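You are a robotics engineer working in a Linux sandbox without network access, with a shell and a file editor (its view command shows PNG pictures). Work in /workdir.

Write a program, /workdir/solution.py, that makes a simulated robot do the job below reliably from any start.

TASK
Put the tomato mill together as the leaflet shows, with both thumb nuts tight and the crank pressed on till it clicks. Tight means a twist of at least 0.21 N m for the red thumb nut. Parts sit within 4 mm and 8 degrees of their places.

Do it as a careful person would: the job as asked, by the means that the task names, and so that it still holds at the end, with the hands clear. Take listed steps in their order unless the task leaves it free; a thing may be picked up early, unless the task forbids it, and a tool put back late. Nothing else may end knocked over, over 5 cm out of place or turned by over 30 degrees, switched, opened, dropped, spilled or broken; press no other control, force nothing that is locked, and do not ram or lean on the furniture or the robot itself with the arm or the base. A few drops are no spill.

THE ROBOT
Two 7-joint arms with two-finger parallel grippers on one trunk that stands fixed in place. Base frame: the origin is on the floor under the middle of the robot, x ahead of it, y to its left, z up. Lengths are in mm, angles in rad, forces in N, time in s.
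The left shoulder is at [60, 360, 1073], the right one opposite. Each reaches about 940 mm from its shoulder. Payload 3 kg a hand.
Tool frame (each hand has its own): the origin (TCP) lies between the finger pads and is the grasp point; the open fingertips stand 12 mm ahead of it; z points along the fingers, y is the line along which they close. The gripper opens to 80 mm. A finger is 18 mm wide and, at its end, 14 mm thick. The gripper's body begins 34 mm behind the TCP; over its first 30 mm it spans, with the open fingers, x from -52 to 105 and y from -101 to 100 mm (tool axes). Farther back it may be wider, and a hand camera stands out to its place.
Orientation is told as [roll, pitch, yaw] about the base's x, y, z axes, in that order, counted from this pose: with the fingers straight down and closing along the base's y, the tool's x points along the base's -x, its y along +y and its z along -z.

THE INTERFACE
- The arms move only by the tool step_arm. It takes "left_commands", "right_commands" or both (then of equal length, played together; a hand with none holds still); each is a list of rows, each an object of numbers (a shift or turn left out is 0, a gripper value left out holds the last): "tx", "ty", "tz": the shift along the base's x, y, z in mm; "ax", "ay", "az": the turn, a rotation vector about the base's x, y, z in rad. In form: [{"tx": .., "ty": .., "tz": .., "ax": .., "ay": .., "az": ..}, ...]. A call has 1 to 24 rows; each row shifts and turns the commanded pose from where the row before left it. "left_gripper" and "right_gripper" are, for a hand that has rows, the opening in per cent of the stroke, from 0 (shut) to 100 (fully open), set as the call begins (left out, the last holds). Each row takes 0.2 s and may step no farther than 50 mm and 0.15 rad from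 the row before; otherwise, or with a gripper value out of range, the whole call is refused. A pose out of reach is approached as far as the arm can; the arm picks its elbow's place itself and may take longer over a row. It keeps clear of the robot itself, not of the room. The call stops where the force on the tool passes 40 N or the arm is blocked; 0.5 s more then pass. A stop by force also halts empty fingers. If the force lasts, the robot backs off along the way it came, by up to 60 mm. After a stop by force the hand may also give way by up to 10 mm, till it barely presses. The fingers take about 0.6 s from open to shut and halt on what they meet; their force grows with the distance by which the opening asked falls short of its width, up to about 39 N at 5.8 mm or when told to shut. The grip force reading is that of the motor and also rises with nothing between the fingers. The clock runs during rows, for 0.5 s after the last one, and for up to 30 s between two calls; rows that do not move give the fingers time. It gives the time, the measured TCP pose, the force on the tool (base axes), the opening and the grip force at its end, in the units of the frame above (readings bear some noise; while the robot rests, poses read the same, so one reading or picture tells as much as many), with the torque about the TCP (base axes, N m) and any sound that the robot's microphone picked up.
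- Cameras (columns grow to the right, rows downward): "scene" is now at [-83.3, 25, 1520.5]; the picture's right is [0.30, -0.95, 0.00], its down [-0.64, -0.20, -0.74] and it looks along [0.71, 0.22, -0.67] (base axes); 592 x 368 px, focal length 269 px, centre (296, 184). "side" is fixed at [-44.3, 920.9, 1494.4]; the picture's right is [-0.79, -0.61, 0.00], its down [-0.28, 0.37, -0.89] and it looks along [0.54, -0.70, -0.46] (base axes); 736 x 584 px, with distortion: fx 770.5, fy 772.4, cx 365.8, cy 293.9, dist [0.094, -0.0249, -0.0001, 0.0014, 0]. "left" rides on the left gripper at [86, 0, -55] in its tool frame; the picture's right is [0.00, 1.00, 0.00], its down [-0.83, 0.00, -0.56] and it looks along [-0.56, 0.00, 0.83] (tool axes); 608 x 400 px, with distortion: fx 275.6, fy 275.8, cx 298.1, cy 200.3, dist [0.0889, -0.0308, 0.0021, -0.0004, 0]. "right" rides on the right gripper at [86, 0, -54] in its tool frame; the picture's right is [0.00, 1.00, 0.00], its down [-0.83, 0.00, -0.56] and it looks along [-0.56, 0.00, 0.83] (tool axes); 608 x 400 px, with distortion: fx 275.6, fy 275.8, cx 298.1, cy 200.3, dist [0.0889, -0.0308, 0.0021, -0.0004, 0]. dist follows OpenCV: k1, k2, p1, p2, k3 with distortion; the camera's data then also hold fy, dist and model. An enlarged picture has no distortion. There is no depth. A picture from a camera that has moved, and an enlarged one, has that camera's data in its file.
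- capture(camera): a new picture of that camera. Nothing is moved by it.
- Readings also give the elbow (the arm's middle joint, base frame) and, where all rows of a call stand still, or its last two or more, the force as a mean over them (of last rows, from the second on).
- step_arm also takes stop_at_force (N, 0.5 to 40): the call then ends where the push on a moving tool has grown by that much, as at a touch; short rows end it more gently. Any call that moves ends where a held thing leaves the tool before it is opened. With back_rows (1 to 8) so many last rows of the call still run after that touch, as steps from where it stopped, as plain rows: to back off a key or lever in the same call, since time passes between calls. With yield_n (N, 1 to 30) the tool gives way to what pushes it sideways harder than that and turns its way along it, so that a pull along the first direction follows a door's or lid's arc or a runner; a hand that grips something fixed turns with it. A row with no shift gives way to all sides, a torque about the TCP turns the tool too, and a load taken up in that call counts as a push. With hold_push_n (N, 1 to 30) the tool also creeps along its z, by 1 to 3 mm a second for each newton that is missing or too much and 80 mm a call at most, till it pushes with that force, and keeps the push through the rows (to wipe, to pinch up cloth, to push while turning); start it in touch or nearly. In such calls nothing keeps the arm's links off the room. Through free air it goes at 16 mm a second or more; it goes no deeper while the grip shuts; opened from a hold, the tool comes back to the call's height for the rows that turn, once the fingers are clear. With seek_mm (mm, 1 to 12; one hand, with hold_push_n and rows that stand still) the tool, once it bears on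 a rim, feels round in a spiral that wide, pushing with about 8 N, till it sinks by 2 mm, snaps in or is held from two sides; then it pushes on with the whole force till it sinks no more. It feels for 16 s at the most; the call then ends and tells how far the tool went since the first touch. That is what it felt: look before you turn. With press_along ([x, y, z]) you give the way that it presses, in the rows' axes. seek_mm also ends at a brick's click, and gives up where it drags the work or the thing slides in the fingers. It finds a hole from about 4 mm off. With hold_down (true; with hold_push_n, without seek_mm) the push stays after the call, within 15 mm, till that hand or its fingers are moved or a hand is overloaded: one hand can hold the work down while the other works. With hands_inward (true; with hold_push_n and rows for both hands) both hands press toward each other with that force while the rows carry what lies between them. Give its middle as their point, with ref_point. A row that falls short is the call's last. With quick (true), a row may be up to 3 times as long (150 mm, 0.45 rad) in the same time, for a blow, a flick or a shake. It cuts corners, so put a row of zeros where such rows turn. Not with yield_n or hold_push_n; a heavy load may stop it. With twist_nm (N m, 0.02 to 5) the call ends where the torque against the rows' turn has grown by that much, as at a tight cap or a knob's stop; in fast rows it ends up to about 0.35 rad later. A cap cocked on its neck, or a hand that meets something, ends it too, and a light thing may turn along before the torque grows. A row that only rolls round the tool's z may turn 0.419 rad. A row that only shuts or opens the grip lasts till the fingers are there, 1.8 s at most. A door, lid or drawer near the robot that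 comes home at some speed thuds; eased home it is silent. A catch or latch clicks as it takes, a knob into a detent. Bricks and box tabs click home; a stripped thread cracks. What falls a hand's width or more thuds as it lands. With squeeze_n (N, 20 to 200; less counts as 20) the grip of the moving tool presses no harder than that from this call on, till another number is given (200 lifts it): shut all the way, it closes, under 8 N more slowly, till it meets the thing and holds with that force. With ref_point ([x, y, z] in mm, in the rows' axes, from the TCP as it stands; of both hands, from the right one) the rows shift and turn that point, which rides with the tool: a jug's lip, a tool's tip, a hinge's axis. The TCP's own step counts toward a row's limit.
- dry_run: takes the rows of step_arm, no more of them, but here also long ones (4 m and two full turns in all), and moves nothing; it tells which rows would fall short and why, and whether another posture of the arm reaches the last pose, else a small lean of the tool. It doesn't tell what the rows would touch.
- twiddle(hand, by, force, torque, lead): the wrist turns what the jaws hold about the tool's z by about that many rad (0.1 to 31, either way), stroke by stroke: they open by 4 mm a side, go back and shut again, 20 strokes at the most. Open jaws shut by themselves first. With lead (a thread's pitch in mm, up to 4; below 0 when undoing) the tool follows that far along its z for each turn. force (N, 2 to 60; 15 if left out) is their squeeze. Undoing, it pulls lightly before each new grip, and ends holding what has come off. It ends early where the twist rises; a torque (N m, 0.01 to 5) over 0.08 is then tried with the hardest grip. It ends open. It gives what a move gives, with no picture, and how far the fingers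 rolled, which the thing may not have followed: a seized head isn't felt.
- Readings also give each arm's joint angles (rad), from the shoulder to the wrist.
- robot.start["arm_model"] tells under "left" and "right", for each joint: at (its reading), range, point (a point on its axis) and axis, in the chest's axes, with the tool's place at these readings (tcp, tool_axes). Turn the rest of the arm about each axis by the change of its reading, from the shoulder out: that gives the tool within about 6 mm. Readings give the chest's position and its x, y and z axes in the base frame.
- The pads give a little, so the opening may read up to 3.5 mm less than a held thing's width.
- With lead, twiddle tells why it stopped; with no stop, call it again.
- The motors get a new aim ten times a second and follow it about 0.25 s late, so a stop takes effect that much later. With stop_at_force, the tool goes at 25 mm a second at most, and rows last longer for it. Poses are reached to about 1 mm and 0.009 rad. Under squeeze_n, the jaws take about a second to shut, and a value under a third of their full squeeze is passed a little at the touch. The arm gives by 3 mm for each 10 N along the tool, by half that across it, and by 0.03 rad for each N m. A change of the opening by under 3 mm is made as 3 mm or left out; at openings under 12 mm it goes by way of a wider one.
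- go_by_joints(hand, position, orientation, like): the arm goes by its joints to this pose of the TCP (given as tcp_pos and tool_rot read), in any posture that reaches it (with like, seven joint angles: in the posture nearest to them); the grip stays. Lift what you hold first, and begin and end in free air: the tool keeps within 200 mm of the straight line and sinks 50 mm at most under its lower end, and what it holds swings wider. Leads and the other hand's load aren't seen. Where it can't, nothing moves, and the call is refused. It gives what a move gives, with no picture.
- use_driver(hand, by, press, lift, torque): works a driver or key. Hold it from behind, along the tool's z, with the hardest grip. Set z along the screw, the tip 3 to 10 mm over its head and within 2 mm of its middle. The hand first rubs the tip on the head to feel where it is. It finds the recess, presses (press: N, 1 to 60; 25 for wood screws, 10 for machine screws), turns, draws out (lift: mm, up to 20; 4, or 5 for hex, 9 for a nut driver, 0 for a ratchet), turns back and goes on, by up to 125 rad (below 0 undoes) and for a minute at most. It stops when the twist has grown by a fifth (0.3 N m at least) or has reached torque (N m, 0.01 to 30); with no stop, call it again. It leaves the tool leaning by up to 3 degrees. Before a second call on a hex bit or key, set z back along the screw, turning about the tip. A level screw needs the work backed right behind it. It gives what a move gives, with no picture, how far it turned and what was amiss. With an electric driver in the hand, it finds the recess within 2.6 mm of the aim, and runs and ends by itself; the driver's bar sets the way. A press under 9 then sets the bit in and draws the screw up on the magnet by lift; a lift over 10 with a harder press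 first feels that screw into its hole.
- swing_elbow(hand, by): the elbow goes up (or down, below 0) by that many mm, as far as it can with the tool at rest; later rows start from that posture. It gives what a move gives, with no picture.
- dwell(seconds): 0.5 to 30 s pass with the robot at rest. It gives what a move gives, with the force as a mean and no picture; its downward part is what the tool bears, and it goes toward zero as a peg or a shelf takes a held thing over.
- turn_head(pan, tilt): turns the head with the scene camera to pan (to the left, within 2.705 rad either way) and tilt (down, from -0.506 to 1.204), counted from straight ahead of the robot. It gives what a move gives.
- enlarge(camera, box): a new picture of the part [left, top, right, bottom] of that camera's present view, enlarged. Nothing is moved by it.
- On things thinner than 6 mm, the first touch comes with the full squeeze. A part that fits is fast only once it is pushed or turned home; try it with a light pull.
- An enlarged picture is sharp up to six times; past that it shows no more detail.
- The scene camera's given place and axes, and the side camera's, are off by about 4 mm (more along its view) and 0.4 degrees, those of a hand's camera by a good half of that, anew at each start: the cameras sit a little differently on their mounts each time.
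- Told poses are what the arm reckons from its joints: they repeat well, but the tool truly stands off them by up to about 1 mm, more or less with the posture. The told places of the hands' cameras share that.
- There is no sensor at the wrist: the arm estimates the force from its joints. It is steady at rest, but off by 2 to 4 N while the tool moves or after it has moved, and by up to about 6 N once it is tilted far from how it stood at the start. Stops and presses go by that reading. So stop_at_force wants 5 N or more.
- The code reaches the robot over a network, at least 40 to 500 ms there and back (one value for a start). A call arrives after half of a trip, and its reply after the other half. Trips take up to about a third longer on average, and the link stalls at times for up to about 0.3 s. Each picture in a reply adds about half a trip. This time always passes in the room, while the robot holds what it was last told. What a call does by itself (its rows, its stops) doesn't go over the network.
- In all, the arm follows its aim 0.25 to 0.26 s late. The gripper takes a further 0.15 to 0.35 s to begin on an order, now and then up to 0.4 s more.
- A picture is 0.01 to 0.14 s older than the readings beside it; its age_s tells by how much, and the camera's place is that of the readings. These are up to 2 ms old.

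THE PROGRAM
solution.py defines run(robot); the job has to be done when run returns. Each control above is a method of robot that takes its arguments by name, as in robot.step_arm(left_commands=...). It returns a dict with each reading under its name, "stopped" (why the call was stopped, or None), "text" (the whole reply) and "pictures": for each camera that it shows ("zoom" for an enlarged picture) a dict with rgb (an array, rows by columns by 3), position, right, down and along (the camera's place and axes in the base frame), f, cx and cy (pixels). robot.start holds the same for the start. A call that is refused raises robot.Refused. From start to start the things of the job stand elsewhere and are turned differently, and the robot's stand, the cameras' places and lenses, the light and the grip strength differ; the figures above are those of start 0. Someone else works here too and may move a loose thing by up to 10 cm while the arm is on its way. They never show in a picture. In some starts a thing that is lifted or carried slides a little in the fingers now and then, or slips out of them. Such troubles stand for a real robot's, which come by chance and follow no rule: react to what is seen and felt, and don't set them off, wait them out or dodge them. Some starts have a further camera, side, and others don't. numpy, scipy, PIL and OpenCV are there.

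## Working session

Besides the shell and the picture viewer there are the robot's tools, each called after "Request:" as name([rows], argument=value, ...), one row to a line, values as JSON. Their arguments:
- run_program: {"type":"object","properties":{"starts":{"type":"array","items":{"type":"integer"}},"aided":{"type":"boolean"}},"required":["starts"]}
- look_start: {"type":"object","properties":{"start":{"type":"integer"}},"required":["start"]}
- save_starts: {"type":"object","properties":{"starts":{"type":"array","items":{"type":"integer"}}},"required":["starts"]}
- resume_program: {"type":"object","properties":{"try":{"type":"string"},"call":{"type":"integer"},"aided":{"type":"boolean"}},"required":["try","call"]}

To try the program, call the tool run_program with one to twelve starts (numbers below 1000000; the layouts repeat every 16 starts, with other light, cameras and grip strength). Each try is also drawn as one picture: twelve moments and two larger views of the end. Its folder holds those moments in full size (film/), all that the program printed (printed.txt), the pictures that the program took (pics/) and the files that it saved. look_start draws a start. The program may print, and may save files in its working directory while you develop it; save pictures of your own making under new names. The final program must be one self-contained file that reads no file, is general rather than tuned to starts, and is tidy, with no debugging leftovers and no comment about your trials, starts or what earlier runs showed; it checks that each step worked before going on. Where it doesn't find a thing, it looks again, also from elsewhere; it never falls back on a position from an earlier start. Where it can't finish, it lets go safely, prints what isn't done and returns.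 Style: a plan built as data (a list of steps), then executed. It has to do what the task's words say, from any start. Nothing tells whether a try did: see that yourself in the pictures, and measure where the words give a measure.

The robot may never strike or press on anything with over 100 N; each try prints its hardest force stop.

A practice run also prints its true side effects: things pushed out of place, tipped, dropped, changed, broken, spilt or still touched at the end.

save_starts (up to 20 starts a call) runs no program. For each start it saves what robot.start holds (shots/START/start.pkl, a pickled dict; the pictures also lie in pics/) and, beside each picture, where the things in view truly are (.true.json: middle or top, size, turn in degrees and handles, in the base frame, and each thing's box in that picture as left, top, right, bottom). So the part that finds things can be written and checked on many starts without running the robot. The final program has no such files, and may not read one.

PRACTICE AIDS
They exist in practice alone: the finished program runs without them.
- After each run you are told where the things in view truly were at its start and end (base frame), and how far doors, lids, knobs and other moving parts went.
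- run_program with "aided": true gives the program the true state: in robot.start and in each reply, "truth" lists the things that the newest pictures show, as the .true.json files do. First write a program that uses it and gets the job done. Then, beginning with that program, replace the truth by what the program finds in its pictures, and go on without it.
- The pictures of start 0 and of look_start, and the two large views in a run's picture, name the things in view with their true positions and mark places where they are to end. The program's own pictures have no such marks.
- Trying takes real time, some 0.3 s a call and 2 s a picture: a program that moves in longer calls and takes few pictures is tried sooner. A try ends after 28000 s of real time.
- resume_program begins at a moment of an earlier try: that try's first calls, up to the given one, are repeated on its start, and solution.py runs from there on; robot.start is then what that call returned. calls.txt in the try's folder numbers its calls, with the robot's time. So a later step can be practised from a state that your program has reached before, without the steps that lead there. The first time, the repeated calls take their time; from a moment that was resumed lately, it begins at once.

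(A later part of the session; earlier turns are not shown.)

View /tmp/b.png

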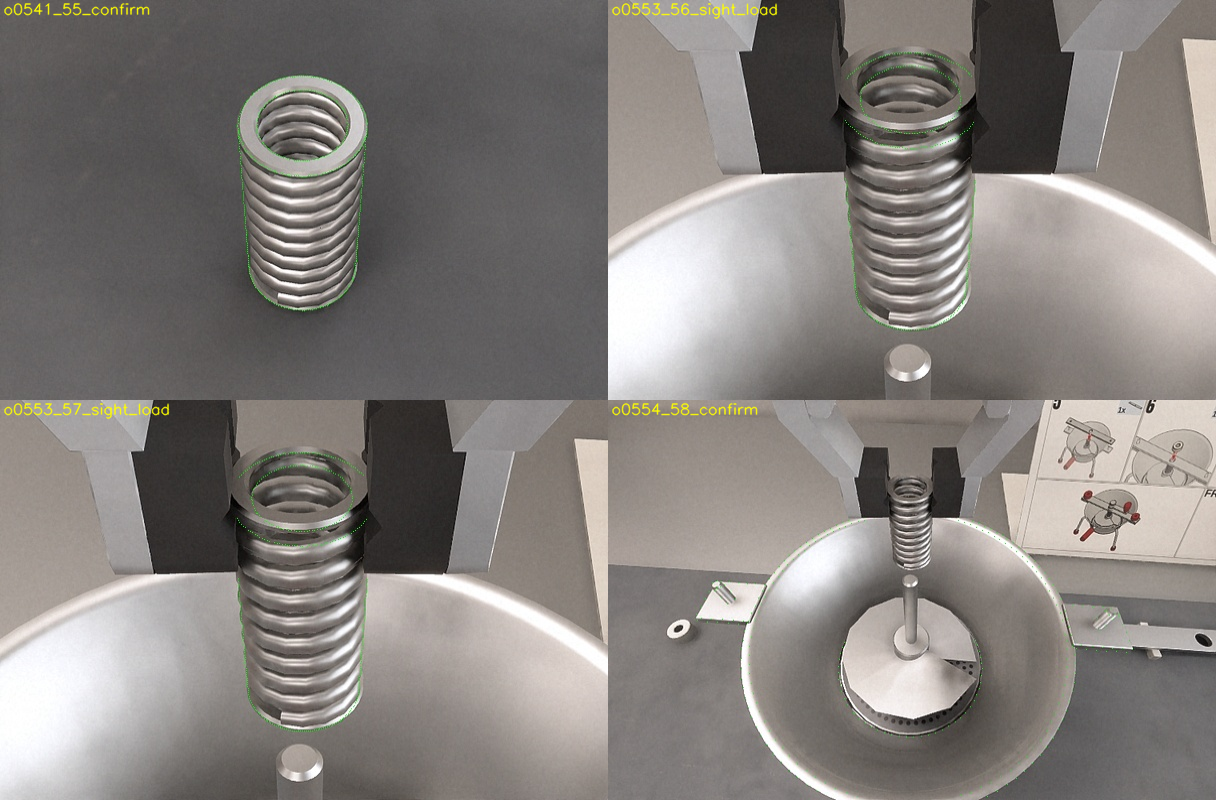

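```bash
cd /workdir && wc -l src/*.py dev/*.py
```

```text
    64 src/a_head.py
    90 src/b_mesh.py
   121 src/c_parts.py
   341 src/d_vision.py
   218 src/e_arm.py
   123 src/f_space.py
   203 src/g_bench.py
   186 src/h_grips.py
   336 src/i_job.py
    48 dev/base.py
    11 dev/ev.py
    46 dev/lib.py
     9 dev/mont.py
    13 dev/ov.py
    67 dev/shapes.py
    15 dev/t1.py
    37 dev/t10.py
    12 dev/t2.py
    18 dev/t3.py
    44 dev/t4.py
     8 dev/t5.py
    17 dev/t6.py
    16 dev/t7.py
    14 dev/t8.py
     9 dev/t9.py
     9 dev/tab.py
    28 dev/x_collect.py
    96 dev/x_log.py
    14 dev/x_survey.py
  2213 total
```

```bash
cd /workdir && cat src/a_head.py src/b_mesh.py src/c_parts.py
```

```text
import itertools
import math
from contextlib import suppress
from dataclasses import dataclass, replace

import cv2
import numpy as np
from scipy import ndimage
from scipy.spatial.transform import Rotation

X, Y, Z = np.eye(3)


# ---------------------------------------------------------------- poses

def unit(v):
    v = np.asarray(v, float)
    return v / np.maximum(np.linalg.norm(v, axis=-1, keepdims=True), 1e-9)


def turn(rotvec):
    return cv2.Rodrigues(np.asarray(rotvec, float))[0]


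def rotvec(R):
    skew = np.array([R[2, 1] - R[1, 2], R[0, 2] - R[2, 0], R[1, 0] - R[0, 1]]) / 2
    sine, cosine = math.sqrt(skew @ skew), (R[0, 0] + R[1, 1] + R[2, 2] - 1) / 2
    if cosine < -0.99:
        return Rotation.from_matrix(R[:3, :3]).as_rotvec()
    return skew * (math.atan2(sine, cosine) / sine if sine > 1e-9 else 1.0)


def pose(p=(0, 0, 0), R=np.eye(3)):
    T = np.eye(4)
    T[:3, :3], T[:3, 3] = R[:3, :3], p
    return T


def inverse(T):
    return pose(-T[:3, :3].T @ T[:3, 3], T[:3, :3].T)


def apply(T, points):
    return np.asarray(points, float) @ T[:3, :3].T + T[:3, 3]


def shifted(T, by):
    return pose(T[:3, 3] + by, T)


def angle_between(a, b):
    return math.acos(np.clip(unit(a) @ unit(b), -1, 1))


def swing(a, b):
    """The shortest turn that takes direction a to direction b."""
    axis = np.cross(a, b)
    return turn(unit(axis if np.linalg.norm(axis) > 1e-9 else X) * angle_between(a, b))


def flat(v):
    return np.asarray(v, float) * (1, 1, 0)


# ---------------------------------------------------------------- shapes

STEEL, RED, WHITE = range(3)


class Mesh:
    """Closed triangle surfaces with the edges that a picture may show."""

    def __init__(self, *solids):
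        starts = np.cumsum([0] + [len(s[0]) for s in solids])
        self.verts = np.concatenate([s[0] for s in solids]).astype(float)
        self.faces = np.concatenate([s[1] + k for s, k in zip(solids, starts)])
        self.paint = np.concatenate([np.full(len(s[1]), s[2]) for s in solids])
        a, b, c = self.verts[self.faces].transpose(1, 0, 2)
        cross = np.cross(b - a, c - a)
        self.normals, self.middles = unit(cross), (a + b + c) / 3
        self.areas = np.linalg.norm(cross, axis=1) / 2
        sides = {}
        for f, tri in enumerate(self.faces):
            for k in range(3):
                sides.setdefault(tuple(sorted((tri[k], tri[k - 1]))), []).append(f)
        edges = np.array([[*e, *f] for e, f in sides.items() if len(f) == 2])
        bend = np.einsum('ij,ij->i', self.normals[edges[:, 2]], self.normals[edges[:, 3]])
        length = np.linalg.norm(self.verts[edges[:, 0]] - self.verts[edges[:, 1]], axis=1)
        keep = (bend < 0.99999) & (length > 0.05)
        self.edges, self.crease = edges[keep], bend[keep] < 0.8
        low, high = self.verts.min(0), self.verts.max(0)
        self.middle = (low + high) / 2
        self.radius = np.linalg.norm(self.verts - self.middle, axis=1).max()
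        self.cloud = np.r_[self.verts, self.surface(int(np.clip(self.areas.sum() / 12, 200, 2500)))[0]]

    def surface(self, count):
        """Points spread evenly over the surface, with the faces they lie on."""
        total = np.cumsum(self.areas)
        k = np.arange(count) + 0.5
        face = np.searchsorted(total, k / count * total[-1])
        s, t = np.sqrt(k * 0.7548777 % 1)[:, None], (k * 0.5698403 % 1)[:, None]
        a, b, c = self.verts[self.faces[face]].transpose(1, 0, 2)
        return (1 - s) * a + s * ((1 - t) * b + t * c), face

    def outline(self, eye, count):
        """Points and directions along the contours and creases that face the eye."""
        front = np.einsum('ij,ij->i', self.normals, eye - self.middles) > 0
        f, g = front[self.edges[:, 2]], front[self.edges[:, 3]]
        shown = (f != g) | (self.crease & f)
        a = self.verts[self.edges[shown, 0]]
        run = self.verts[self.edges[shown, 1]] - a
        sight = unit(a - eye)
        across = run - sight * np.einsum('ij,ij->i', run, sight)[:, None]
        length = np.linalg.norm(across, axis=1)
        total = np.cumsum(length)
        at = (np.arange(count) + 0.5) / count * total[-1]
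        k = np.searchsorted(total, at)
        points = a[k] + run[k] * (1 - (total[k] - at) / length[k])[:, None]
        return points, unit(run[k]), (f != g)[shown][k]


def loft(rings, paint=STEEL, closed=False):
    """A solid through rings of points, each counter-clockwise seen from the next."""
    rings = np.asarray(rings, float)
    m, n = rings.shape[:2]
    faces = []
    for i, j in itertools.product(range(m if closed else m - 1), range(n)):
        a, b = i * n + j, i * n + (j + 1) % n
        c, d = (b + n) % (m * n), (a + n) % (m * n)
        faces += [(a, b, c), (a, c, d)]
    if not closed:
        last = (m - 1) * n
        faces += [(0, j + 1, j) for j in range(1, n - 1)]
        faces += [(last, last + j, last + j + 1) for j in range(1, n - 1)]
    return rings.reshape(-1, 3), np.array(faces), paint


def lathe(profile, at=np.eye(4), paint=STEEL, hollow=False, sides=28):
    """A turned solid from (radius, height) pairs: up the outside, and down the bore if hollow."""
    a = np.arange(sides) * 2 * math.pi / sides
    rings = [np.c_[r * np.cos(a), r * np.sin(a), np.full(sides, z)] for r, z in profile]
    return loft(apply(at, rings), paint, hollow)


def block(xs, ys, zs, paint=STEEL):
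    corners = [(xs[0], ys[0]), (xs[1], ys[0]), (xs[1], ys[1]), (xs[0], ys[1])]
    return loft([[(x, y, z) for x, y in corners] for z in zs], paint)


def rod(a, b, radius, paint=STEEL):
    run = np.subtract(b, a)
    return lathe([(radius, 0), (radius, np.linalg.norm(run))], pose(a, swing(Z, run)), paint, sides=12)


# ---------------------------------------------------------------- the kit, in mm
# Each part has its own frame: z is up once it is fitted, and the origin lies in the middle of its underside.
# The bowl's x runs through its two studs, and its handle points along -y.

SEAT, EAR, STUD_TOP, STUD_X = 62.0, 134.5, 151.0, 110.2
ROTOR_FOOT, ROTOR_LENGTH = SEAT + 5.0, 99.0
BAR_TOP = EAR + 5.0
CLEAR = ROTOR_FOOT + ROTOR_LENGTH + 20.0  # a height at which a carried part passes over the mill
BOARD_X, BOARD_Y, BOARD_THICKNESS, BOARD_TOP = 440.0, 160.0, 14.0, 754.0
SOCKET = (-245.0, 70.0, 0.0)
STROKE = 80.0


def bowl_body():
    return lathe([(60.7, 61), (60.9, 71.6), (96.3, 132.6), (92.6, 131.6), (58.2, 71.6), (58, SEAT - 0.7),
                  (51.4, SEAT - 0.7), (51.4, 60)], hollow=True, sides=64)


def stud(side):
    return lathe([(2.9, EAR), (2.9, STUD_TOP - 1), (2, STUD_TOP)], pose(side * STUD_X * X), sides=16)


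def bowl_fittings():
    handle = pose((0, -106.8, 122.8), swing(Z, -Y))
    solids = [lathe([(8.9, 0), (10.9, 2), (10.9, 63), (8.9, 65)], handle, RED, sides=16)]
    for side in (-1, 1):
        solids += [block(sorted((side * 93.7, side * 126)), (-13.4, 13.4), (EAR - 4.2, EAR)), stud(side)]
    for k in range(3):
        out = turn(Z * k * 2 * math.pi / 3) @ Y
        solids += [lathe([(9, 0), (9, 11.8)], pose(104 * out), RED, sides=16),
                   rod(104 * out + 11.8 * Z, 93.9 * out + 88.4 * Z, 4)]
    return solids


def rotor_core():
    return [lathe([(3, 0), (3.9, 1), (3.9, 13)], sides=16),
            lathe([(13, 13), (13, 30), (12, 31)], sides=24),
            lathe([(4, 31), (4, ROTOR_LENGTH - 0.9), (3.1, ROTOR_LENGTH)], sides=20)]


def rotor_blade():
    section = ((12.6, 0), (12.6, 2.1), (51, 2.1), (51, 0))
    return loft([[(r * math.cos(a), r * math.sin(a), z + up) for r, up in section]
                 for a, z in zip(np.linspace(0, 5.79, 13), np.linspace(-0.5, 27.3, 13))])


def crank_solids():
    hub = [(10.9, 0), (10.9, 14.2), (10, 15.1), (10.9, 16), (10.9, 19), (9.9, 20),
           (0.01, 20), (0.01, 15), (4.3, 15), (4.3, 0.9), (5.2, 0)]
    knob = [(6.4, 4.5), (9.7, 15), (12, 27), (12.6, 36), (12.3, 41), (10.7, 43.8), (8, 45)]
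    return [lathe(hub, hollow=True), block((8, 71.3), (-7.5, 7.5), (0.1, 4.5)), lathe(knob, pose(63 * X), RED)]


def bar_solids():
    holes = [lathe([(r, 4.9), (r, 5.02)], pose(x * X), sides=20) for x, r in ((-110, 3.6), (0, 7.5), (110, 3.6))]
    return [block((-126, 126), (-12.8, 12.8), (0, 5))] + holes


def finger_solids(gap):
    def section(half, inner, outer, z):
        return [(-half, inner, z), (half, inner, z), (half, outer, z), (-half, outer, z)]

    tip = [(8.8, -5.9), (8.6, 9.2), (7.9, 10.8), (6.1, 11.7)]
    finger = [[section(half, 0, 9.4, z) for half, z in tip], [section(half, 9.4, 14.25, z) for half, z in tip],
              [section(10.25, 17.1, 24.8, -22), section(9, 8, 15.5, -6.2)]]
    return [loft(apply(pose(R=turn(Z * a)) @ pose(Y * gap / 2), rings)) for a in (0, math.pi) for rings in finger]


def board_fixtures():
    pegs = [lathe([(4, 0), (4, 7)], pose((-365, y, 0)), sides=8) for y in (-30, 70)]
    rests = [block((x - 4, x + 4), (80, 120), (0, 8)) for x in (250, 350)]
    return [lathe([(11, 0), (11, 14), (4.5, 14), (4.5, 0)], pose(SOCKET), hollow=True, sides=16)] + pegs + rests


FIXTURES = Mesh(*board_fixtures())
MESHES = {
    'board': Mesh(block((-BOARD_X, BOARD_X), (-BOARD_Y, BOARD_Y), (-BOARD_THICKNESS, 0)), *board_fixtures()),
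    'leaflet': Mesh(loft([[(-210, y, z), (210, y, z), (210, y + 2, z), (-210, y + 2, z)]
                          for y, z in ((0, 0), (134, 265))], WHITE)),
    'bowl': Mesh(bowl_body(), *bowl_fittings()),
    'disc': Mesh(lathe([(56.5, 0), (56.5, 2.6), (55.8, 3.2), (11, 3.2), (11, 17.1), (10.1, 18), (5.5, 18),
                        (4.6, 17.1), (4.6, 0)], hollow=True, sides=40)),
    'rotor': Mesh(*rotor_core(), rotor_blade()),
    'spring': Mesh(lathe([(8.5, 0), (8.5, 34), (6, 34), (6, 0)], hollow=True)),
    'bar': Mesh(*bar_solids()),
    'bush': Mesh(lathe([(6.3, 0), (7, 0.7), (7, 5), (11.3, 5), (12, 5.7), (12, 14.3), (11.3, 15), (5.2, 15),
                        (4.5, 14.3), (4.5, 0.7), (5.2, 0)], paint=WHITE, hollow=True)),
    'nut': Mesh(lathe([(6.8, 0), (7.5, 0.7), (7.5, 4), (3.25, 4), (3.25, 0.8), (4.05, 0)], hollow=True),
                lathe([(14.35, 4), (14.6, 5), (14.6, 16), (14.35, 17), (4.05, 17), (3.25, 16.2), (3.25, 4)],
                      paint=RED, hollow=True)),
    'crank': Mesh(*crank_solids()),
}
ROUND_CORES = {'bowl': Mesh(bowl_body()), 'rotor': Mesh(*rotor_core())}
TRIMMINGS = {'bowl': Mesh(*bowl_fittings()), 'rotor': Mesh(rotor_blade())}


def spins(R, count):
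    return [turn(Z * k * 2 * math.pi / count) @ R for k in range(count)]


def leanings(degrees, pitch):
    """Turns that tip z by each of these angles to all sides, about pitch degrees apart."""
    tilts = np.radians(degrees)
    return [R for t in tilts for R in spins(turn(Y * t), max(1, round(360 * math.sin(t) / pitch)))]


WAYS_OF_LYING = {
    'board': spins(np.eye(3), 240)[160:201],
    'leaflet': spins(np.eye(3), 90)[56:80],
    'bowl': leanings((0, 5), 5),
    'disc': leanings((0, 8), 12),
    'rotor': leanings((0, 8, 16, 24, 32, 40, 48, 62, 76, 120, 132), 8),
    'spring': leanings((0, 70, 90), 12),
    'bar': spins(np.eye(3), 120)[:60],
    'bush': leanings((0, 35, 62, 90, 145, 180), 24),
    'nut': leanings((0, 30, 60, 90, 150, 180), 24),
    'crank': [R for roll, dip in ((0, 0), (-1.43, 0), (1.43, 0), (-1.75, 0.2), (1.75, 0.2))
              for R in spins(turn(Y * dip) @ turn(X * roll), 48)],
}
```

```bash
cd /workdir && cat src/d_vision.py
```

```text
# ---------------------------------------------------------------- pictures

def told_camera(picture):
    u, _, v = np.linalg.svd(np.array([picture[k] for k in ('right', 'down', 'along')], float).T)
    return pose(picture['position'], u @ v)


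class View:
    """An enlarged picture with its pinhole camera and the edge and colour maps drawn from it."""

    def __init__(self, picture, tool, mount, hand):
        self.tool, self.camera = tool, tool @ mount
        self.hand, self.hidden_by, self.masked = hand, hand, hand
        self.focal = float(picture['f'])
        self.centre = np.array([picture['cx'], picture['cy']], float) - 0.5
        self.rgb = np.ascontiguousarray(picture['rgb'], np.uint8)
        self.size = np.array(self.rgb.shape[1::-1])
        self.maps = {}

    @property
    def eye(self):
        return self.camera[:3, 3]

    def project(self, points):
        local = apply(inverse(self.camera), points)
        depth = np.maximum(local[..., 2], 1.0)
        return local[..., :2] / depth[..., None] * self.focal + self.centre, depth

    def inside(self, pixels, margin=3):
        return np.all((pixels >= margin) & (pixels < self.size - 1 - margin), axis=-1)

    def tones(self):
        """Brightness on a square-root scale, and redness."""
        if 'tones' not in self.maps:
            rgb = self.rgb.astype(np.float32)
            r, g, b = cv2.split(cv2.GaussianBlur(rgb, (0, 0), 0.8))
            redness = (r - (g + b) / 2) / (r + g + b + 25)
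            self.maps['tones'] = np.sqrt(rgb.mean(2) + 10), redness - np.median(redness).clip(-0.05, 0.05)
        return self.maps['tones']

    def slopes(self, blur):
        """Edge vectors, in units of the picture's own grain."""
        if blur not in self.maps:
            best = None
            for tone, least in zip(self.tones(), (0.02, 0.004)):
                smooth = cv2.GaussianBlur(tone, (0, 0), blur)
                g = cv2.merge([cv2.Scharr(smooth, -1, 1, 0), cv2.Scharr(smooth, -1, 0, 1)]) / 32
                size = cv2.magnitude(g[..., 0].copy(), g[..., 1].copy())
                grain = max(1.6 * float(np.percentile(size[::3, ::3], 35)), least / blur)
                g, size = g / grain, size / grain
                best = (g, size) if best is None else (np.where((size > best[1])[..., None], g, best[0]), None)
            self.maps[blur] = best[0]
        return self.maps[blur]

    def reds(self):
        return ((self.tones()[1] - 0.1) / 0.1).clip(0, 1)

    def clues(self, within, place):
        """A stack of maps that leave known things out: edges nearby for eight directions, then red."""
        slack = max(1, round(within * self.focal / np.linalg.norm(place - self.eye)))
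        known = np.zeros(self.rgb.shape[:2], np.uint8)
        for mesh, T in self.masked:
            pixels, depth = self.project(apply(T, mesh.verts))
            for corners in np.rint(pixels[mesh.faces[depth[mesh.faces].min(1) > 5]]).astype(np.int32):
                cv2.fillConvexPoly(known, corners, 1)
        free = 1 - cv2.dilate(known, np.ones((5, 5), np.uint8))
        free[[0, -1]] = free[:, [0, -1]] = 0
        g = self.slopes(1.0 if slack < 5 else 2.0)
        power = (g * g).sum(2) + 1e-6
        disc = cv2.getStructuringElement(cv2.MORPH_ELLIPSE, (2 * slack + 1,) * 2)
        layers = []
        for a in np.arange(8) * math.pi / 8:
            share = np.square(g[..., 0] * math.cos(a) + g[..., 1] * math.sin(a)) / power
            near = cv2.dilate(free * power / (power + 16) * np.square(np.square(share)), disc)
            near = cv2.blur(near, (slack | 1,) * 2)
            layers.append(near - 0.8 * cv2.blur(near, (10 * slack + 11,) * 2))
        return (np.stack(layers + [self.reds()]) * free).astype(np.float32)

    def covered(self, points, things, slack=0.6):
        """Which of the points lie behind one of the (mesh, pose) things."""
        pixels, depth = self.project(points)
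        hidden = np.zeros(len(points), bool)
        if not len(points):
            return hidden
        low, high = pixels.min(0), pixels.max(0)
        for mesh, T in things:
            eye = apply(inverse(T), self.eye)
            front = np.einsum('ij,ij->i', mesh.normals, eye - mesh.middles) > 0
            uv, z = self.project(apply(T, mesh.verts))
            tri = mesh.faces[front]
            lo, hi = uv[tri].min(1), uv[tri].max(1)
            near = np.all((hi >= low) & (lo <= high), 1) & (z[tri].min(1) > 5)
            tri, lo, hi = tri[near], lo[near], hi[near]
            i, k = np.nonzero((pixels[:, :1] >= lo[:, 0]) & (pixels[:, :1] <= hi[:, 0])
                              & (pixels[:, 1:] >= lo[:, 1]) & (pixels[:, 1:] <= hi[:, 1]))
            d = uv[tri[k]] - pixels[i, None]
            e, f = np.roll(d, -1, 1), np.roll(d, -2, 1)
            share = e[..., 0] * f[..., 1] - e[..., 1] * f[..., 0]
            share /= np.minimum(share.sum(1, keepdims=True), -1e-9)
            nearness = (share / z[tri[k]]).sum(1)
            hidden[i[(share.min(1) > 0) & (nearness * (depth[i] - slack) > 1)]] = True
        return hidden

    def outline(self, mesh, T, count):
        """The visible edge points of a mesh at pose T: places, pixels, pixel normals, weights."""
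        points, runs, contour = mesh.outline(apply(inverse(T), self.eye), count)
        points, runs = apply(T, points), runs @ T[:3, :3].T
        pixels = self.project(points)[0]
        along = unit(self.project(points + 0.1 * runs)[0] - pixels)
        keep = self.inside(pixels)
        keep[keep] = ~self.covered(points[keep], [(mesh, T)] + self.hidden_by)
        normals = np.c_[-along[:, 1], along[:, 0]]
        return points[keep], pixels[keep], normals[keep], np.where(contour, 1.0, 0.5)[keep]

    def patches(self, mesh, T, count, others=()):
        """Points on the visible faces of a mesh at pose T, and which of them are red."""
        points, faces = mesh.surface(count)
        facing = np.einsum('ij,ij->i', mesh.normals[faces], unit(apply(inverse(T), self.eye) - points)) > 0.3
        points, red = apply(T, points[facing]), mesh.paint[faces[facing]] == RED
        seen = ~self.covered(points, [(mesh, T), *others])
        return points[seen], red[seen]

    def probes(self, mesh, T):
        """Where to read the clues for a mesh at pose T: points, the layer for each, and weights."""
        points, runs, contour = mesh.outline(apply(inverse(T), self.eye), 120)
        points, runs = apply(T, points), runs @ T[:3, :3].T
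        seen = ~self.covered(points, [(mesh, T)])
        along = (self.project(points + 0.1 * runs)[0] - self.project(points)[0])[seen]
        layers = np.rint(np.arctan2(along[:, 0], -along[:, 1]) * 8 / math.pi).astype(int) % 8
        weights = np.where(contour, 1.0, 0.6)[seen]
        patches, red = self.patches(mesh, T, 40)
        colours = np.where(red, 0.4 / max(red.sum(), 1), -0.4 / max((~red).sum(), 4))
        return (np.r_[points[seen], patches], np.r_[layers, np.full(len(red), 8)],
                np.r_[weights / weights.sum(), colours])

    def read(self, clues, points, layers, shifts):
        """The clues under these points, for each shift of them all."""
        lens = np.array([[self.focal, 0, self.centre[0] + 0.5], [0, self.focal, self.centre[1] + 0.5], [0, 0, 1]])
        to_pixels = self.camera[:3, :3] @ lens.T
        a, b = ((points - self.eye) @ to_pixels).T.astype('f4'), (shifts @ to_pixels).T.astype('f4')
        near = 1 / np.maximum(a[2] + b[2][:, None], 1)
        u, v = (((a[k] + b[k][:, None]) * near).clip(0, self.size[k] - 1).astype(np.int32) for k in (0, 1))
        return clues.take((layers * self.size[1] + v) * self.size[0] + u)

    def edge_strength(self, pixels, normals, offsets, blur):
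        """For each point, how much of an edge lies across its normal at each offset (0 to 1)."""
        at = (pixels[:, None] + offsets[None, :, None] * normals[:, None]).astype(np.float32)
        g = cv2.remap(self.slopes(blur), at, None, cv2.INTER_LINEAR)
        across = np.abs(np.einsum('ijk,ik->ij', g, normals))
        size = np.linalg.norm(g, axis=2) + 1e-6
        ridge = ndimage.maximum_filter1d(across, 2 * int(round(1.5 * blur / (offsets[1] - offsets[0]))) + 1, axis=1)
        return across ** 2 / (across ** 2 + 9) * (across / size) ** 8 * (across / (ridge + 1e-6)) ** 4


def scan(mesh, turns, spots, views, slack):
    """Try a mesh resting on each spot in each turn; gives (score, pose) for the best tries, best first."""
    centre = spots.mean(0)
    stacks = [v.clues(slack, centre) for v in views]
    found = []
    for R in turns:
        lift = max(-(mesh.verts @ R[2]).min(), 0.0)
        T = pose(centre - flat(R @ mesh.middle) + lift * Z, R)
        probes = [v.probes(mesh, T) for v in views]
        shifts = spots - centre
        for stride, keep in ((7, max(50, len(spots) // 25)), (1, 12)):
            scores = sum(v.read(stack, points[::stride], layers[::stride], shifts) @ weights[::stride]
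                         for v, stack, (points, layers, weights) in zip(views, stacks, probes)) / len(views)
            best = np.argsort(-scores)[:keep]
            shifts, scores = shifts[best], scores[best]
        found += [(float(score), shifted(T, shift)) for score, shift in zip(scores, shifts)]
    return sorted(found, key=lambda hit: -hit[0])


def distinct(hits, mesh, apart, count, angle=math.pi):
    """The best of the hits that lie apart from each other, in place or in lean."""
    kept = []
    for score, T in hits:
        if len(kept) < count and all(np.linalg.norm(apply(T, mesh.middle) - apply(K, mesh.middle)) > apart
                                     or angle_between(T[:3, 2], K[:3, 2]) > angle for _, K in kept):
            kept.append((score, T))
    return kept


def grid(centre, half, pitch, heights=(0,)):
    xs, ys = (np.arange(-h, h + 0.1, pitch) for h in np.broadcast_to(half, 2))
    return centre + np.stack(np.meshgrid(xs, ys, heights), -1).reshape(-1, 3)


def nudged(T, step, about):
    """Pose T turned by step[3:] about a point and shifted by step[:3]."""
    R = turn(step[3:])
    return pose(about + step[:3] + R @ (T[:3, 3] - about), R @ T[:3, :3])


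def edge_terms(view, mesh, T, about, reach, count):
    """Edge profiles across the outline, and how a nudge of the pose moves each point along them."""
    points, pixels, normals, weights = view.outline(mesh, T, count)
    if len(points) < 5:
        return None
    pull = np.stack([np.einsum('ij,ij->i', view.project(points + 0.1 * d)[0] - pixels, normals) * 10
                     for d in (X, Y, Z)], 1)
    span = max(3.0, reach * np.linalg.norm(pull, axis=1).mean())
    blur = 1.0 if span < 14 else 2.0
    offsets = np.linspace(-span, span, 2 * int(min(span / 0.5 / blur, 40)) + 1)
    return dict(jac=np.c_[pull, np.cross(points - about, pull)], offsets=offsets, weights=weights, blur=blur,
                strength=view.edge_strength(pixels, normals, offsets, blur))


def settle(terms, stiffness, rest, step, widths):
    """Slide the outline onto the nearest strong edges, looking ever more narrowly."""
    for width in widths:
        A, b = stiffness.copy(), stiffness @ rest
        for t in terms:
            sigma = max(width * t['offsets'][-1], 0.9 * t['blur'])
            miss = t['offsets'] - (t['jac'] @ step)[:, None]
            vote = t['strength'] * np.exp(-0.5 * (miss / sigma) ** 2)
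            total = vote.sum(1)
            trust = t['weights'] * total / (total + 0.4 / (t['offsets'][1] - t['offsets'][0])) / (2 * sigma) ** 2
            A += t['jac'].T @ (t['jac'] * trust[:, None])
            b += t['jac'].T @ (trust * (vote @ t['offsets']) / (total + 1e-9))
        step = np.linalg.solve(A, b)
    return step


def support(terms, steps, slack=1.0):
    """The share of the outline that lies on edges after each of these nudges."""
    got, total = np.zeros(len(steps)), 1e-9
    for t in terms:
        pitch, n = t['offsets'][1] - t['offsets'][0], len(t['offsets'])
        wide = ndimage.maximum_filter1d(t['strength'], 2 * int(round(slack / pitch)) + 1, axis=1)
        k = np.rint(t['jac'] @ steps.T / pitch).astype(int) + n // 2
        got += t['weights'] @ (np.take_along_axis(wide, k.clip(0, n - 1), 1) * ((k >= 0) & (k < n)))
        total += t['weights'].sum()
    return got / total


def fit(mesh, T, views, shift=(3, 3, 3), tilt=(0.05, 0.05, 0.05), axes=np.eye(3), about=None, count=500):
    """Fit a mesh to the views, from pose T with the given doubt along and about these axes.

    Gives the pose and the share of its outline that the pictures bear out."""
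    doubt = np.r_[shift, tilt].astype(float)
    frame = np.kron(np.eye(2), axes[:3, :3])
    stiffness = frame @ np.diag(doubt ** -2) @ frame.T
    pivot = mesh.middle if about is None else np.asarray(about, float)
    start, random = T, np.random.default_rng(0)
    reach = min(2 * max(shift) + max(tilt) * mesh.radius, 14.0)
    for stage, share in enumerate((1.0, 0.45, 0.2, 0.0)):
        centre = apply(T, pivot)
        terms = [t for t in (edge_terms(v, mesh, T, centre, reach * share, count) for v in views) if t]
        if not terms:
            return T, 0.0
        if not share:
            break
        rest = np.r_[apply(start, pivot) - centre, rotvec(start[:3, :3] @ T[:3, :3].T)]
        trials = np.zeros((1, 6))
        for spread in (1.0, 0.45, 0.2)[:3 - stage]:
            noise = random.normal(size=(500, 6)) * doubt * spread * share @ frame.T
            trials = np.r_[trials, trials[random.integers(len(trials), size=500)] + noise]
            slack = max(1.0, 0.12 * spread * terms[0]['offsets'][-1])
            trials = trials[np.argsort(-support(terms, trials, slack))[:5]]
        steps = np.array([settle(terms, stiffness, rest, s, (0.1, 0.06, 0.03, 0.02, 0.0, 0.0))
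                          for s in np.r_[trials[:3], np.zeros((1, 6))]])
        cost = np.einsum('ij,jk,ik->i', steps - rest, stiffness, steps - rest)
        T = nudged(T, steps[np.argmax(support(terms, steps) - 0.002 * cost)], centre)
    seen = sum(len(t['weights']) for t in terms)
    return T, float(support(terms, np.zeros((1, 6)))[0]) * min(1.0, seen / (0.12 * count))


def colours_agree(mesh, T, views):
    """The share of the mesh's red faces that look red, or of its other faces that don't, whichever is less."""
    shares = [1.0]
    for view in views:
        points, red = view.patches(mesh, T, 200, view.hidden_by)
        pixels = view.project(points)[0]
        inside = view.inside(pixels)
        u, v = np.rint(pixels[inside]).astype(int).T
        right = (view.reds()[v, u] > 0.5) == red[inside]
        shares += [right[part].mean() for part in (red[inside], ~red[inside]) if part.sum() > 12]
    return min(shares)


def best_spin(kind, T, views):
    """Pose T turned about its own z to where the views show what stands out from the thing's round core."""
    def merit(R):
        total = 0.0
        for view, clues in zip(views, stacks):
            points, layers, weights = view.probes(TRIMMINGS[kind], T @ pose(R=R))
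            seen = ~view.covered(points, [(ROUND_CORES[kind], T)])
            total += view.read(clues, points[seen], layers[seen], np.zeros((1, 3)))[0] @ weights[seen]
        return total

    stacks = [view.clues(3.0, T[:3, 3]) for view in views]
    return T @ pose(R=max(spins(np.eye(3), 120), key=merit))


def refine(kind, T, views, doubt=1.5):
    """Fit a thing from a nearly right pose, and stand it straight if it nearly is. Gives the pose and how sure it is."""
    mesh = MESHES[kind]
    swivel = min(0.15, 3 * doubt / mesh.radius)
    lean = 0.01 if kind == 'bar' else swivel
    T, sure = fit(mesh, T, views, (doubt,) * 3, (lean, lean, swivel), about=(0, 0, mesh.middle[2]))
    if kind not in ROUND_CORES and angle_between(T[:3, 2], Z) < min(0.1, 2 / mesh.radius):
        T = nudged(T, np.r_[0, 0, 0, rotvec(swing(T[:3, 2], Z))], apply(T, mesh.middle))
        T, sure = fit(mesh, T, views, (0.7,) * 3, (1e-4, 1e-4, swivel / 3))
    return T, sure * colours_agree(mesh, T, views)


def identify(kind, guess, views):
    """The pose of a thing that lies anyhow near a guessed pose, from close views, and how sure it is."""
    mesh = MESHES[kind]
    core = ROUND_CORES.get(kind, mesh)
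    under = np.r_[apply(guess, core.middle)[:2], apply(guess, mesh.verts)[:, 2].min()]
    spots = grid(under, 18, 2.4, np.arange(-18, 19, 3))
    hits = distinct(scan(core, WAYS_OF_LYING[kind], spots, views, 1.8), core, 5, 5, 0.25)
    if core is mesh:
        tries = [refine(kind, T, views) for _, T in hits]
    else:
        T = max((fit(core, T, views, (1.5,) * 3, (0.06,) * 3) for _, T in hits), key=lambda t: t[1])[0]
        tries = [refine(kind, best_spin(kind, T, views), views)]
    return max(tries + [refine(kind, guess, views)], key=lambda t: t[1])


def fit_camera(mount, T, views, finger_views):
    """Fit the camera's place on the hand together with the bowl's pose, to views of the bowl and of the fingers."""
    bowl, fingers = MESHES['bowl'], Mesh(*finger_solids(STROKE))
    stiffness = np.diag(np.array([5] * 3 + [0.05] * 3 + [1.5] * 3 + [0.006] * 3, float) ** -2)
    for reach in (4.0, 2.5, 1.5, 0.0):
        terms, centre = [], apply(T, bowl.middle)
        for view in views + finger_views:
            view.camera, on_bowl = view.tool @ mount, view in views
            thing = (bowl, T, centre, reach) if on_bowl else (fingers, view.tool, centre, reach / 8)
            t = edge_terms(view, *thing, 1200 if on_bowl else 500)
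            if t:
                pull, R = t['jac'][:, :3], view.tool[:3, :3]
                moment = t['jac'][:, 3:] + np.cross(centre - view.tool[:3, 3], pull)
                terms.append({**t, 'jac': np.c_[t['jac'] * on_bowl, -pull @ R, -moment @ R]})
        step = settle(terms, stiffness, np.zeros(12), np.zeros(12), (0.4, 0.3, 0.2, 0.15, 0.1, 0.05, 0.0, 0.0, 0.0))
        T, mount = nudged(T, step[:6], centre), nudged(mount, step[6:], np.zeros(3))
    return mount, T
```

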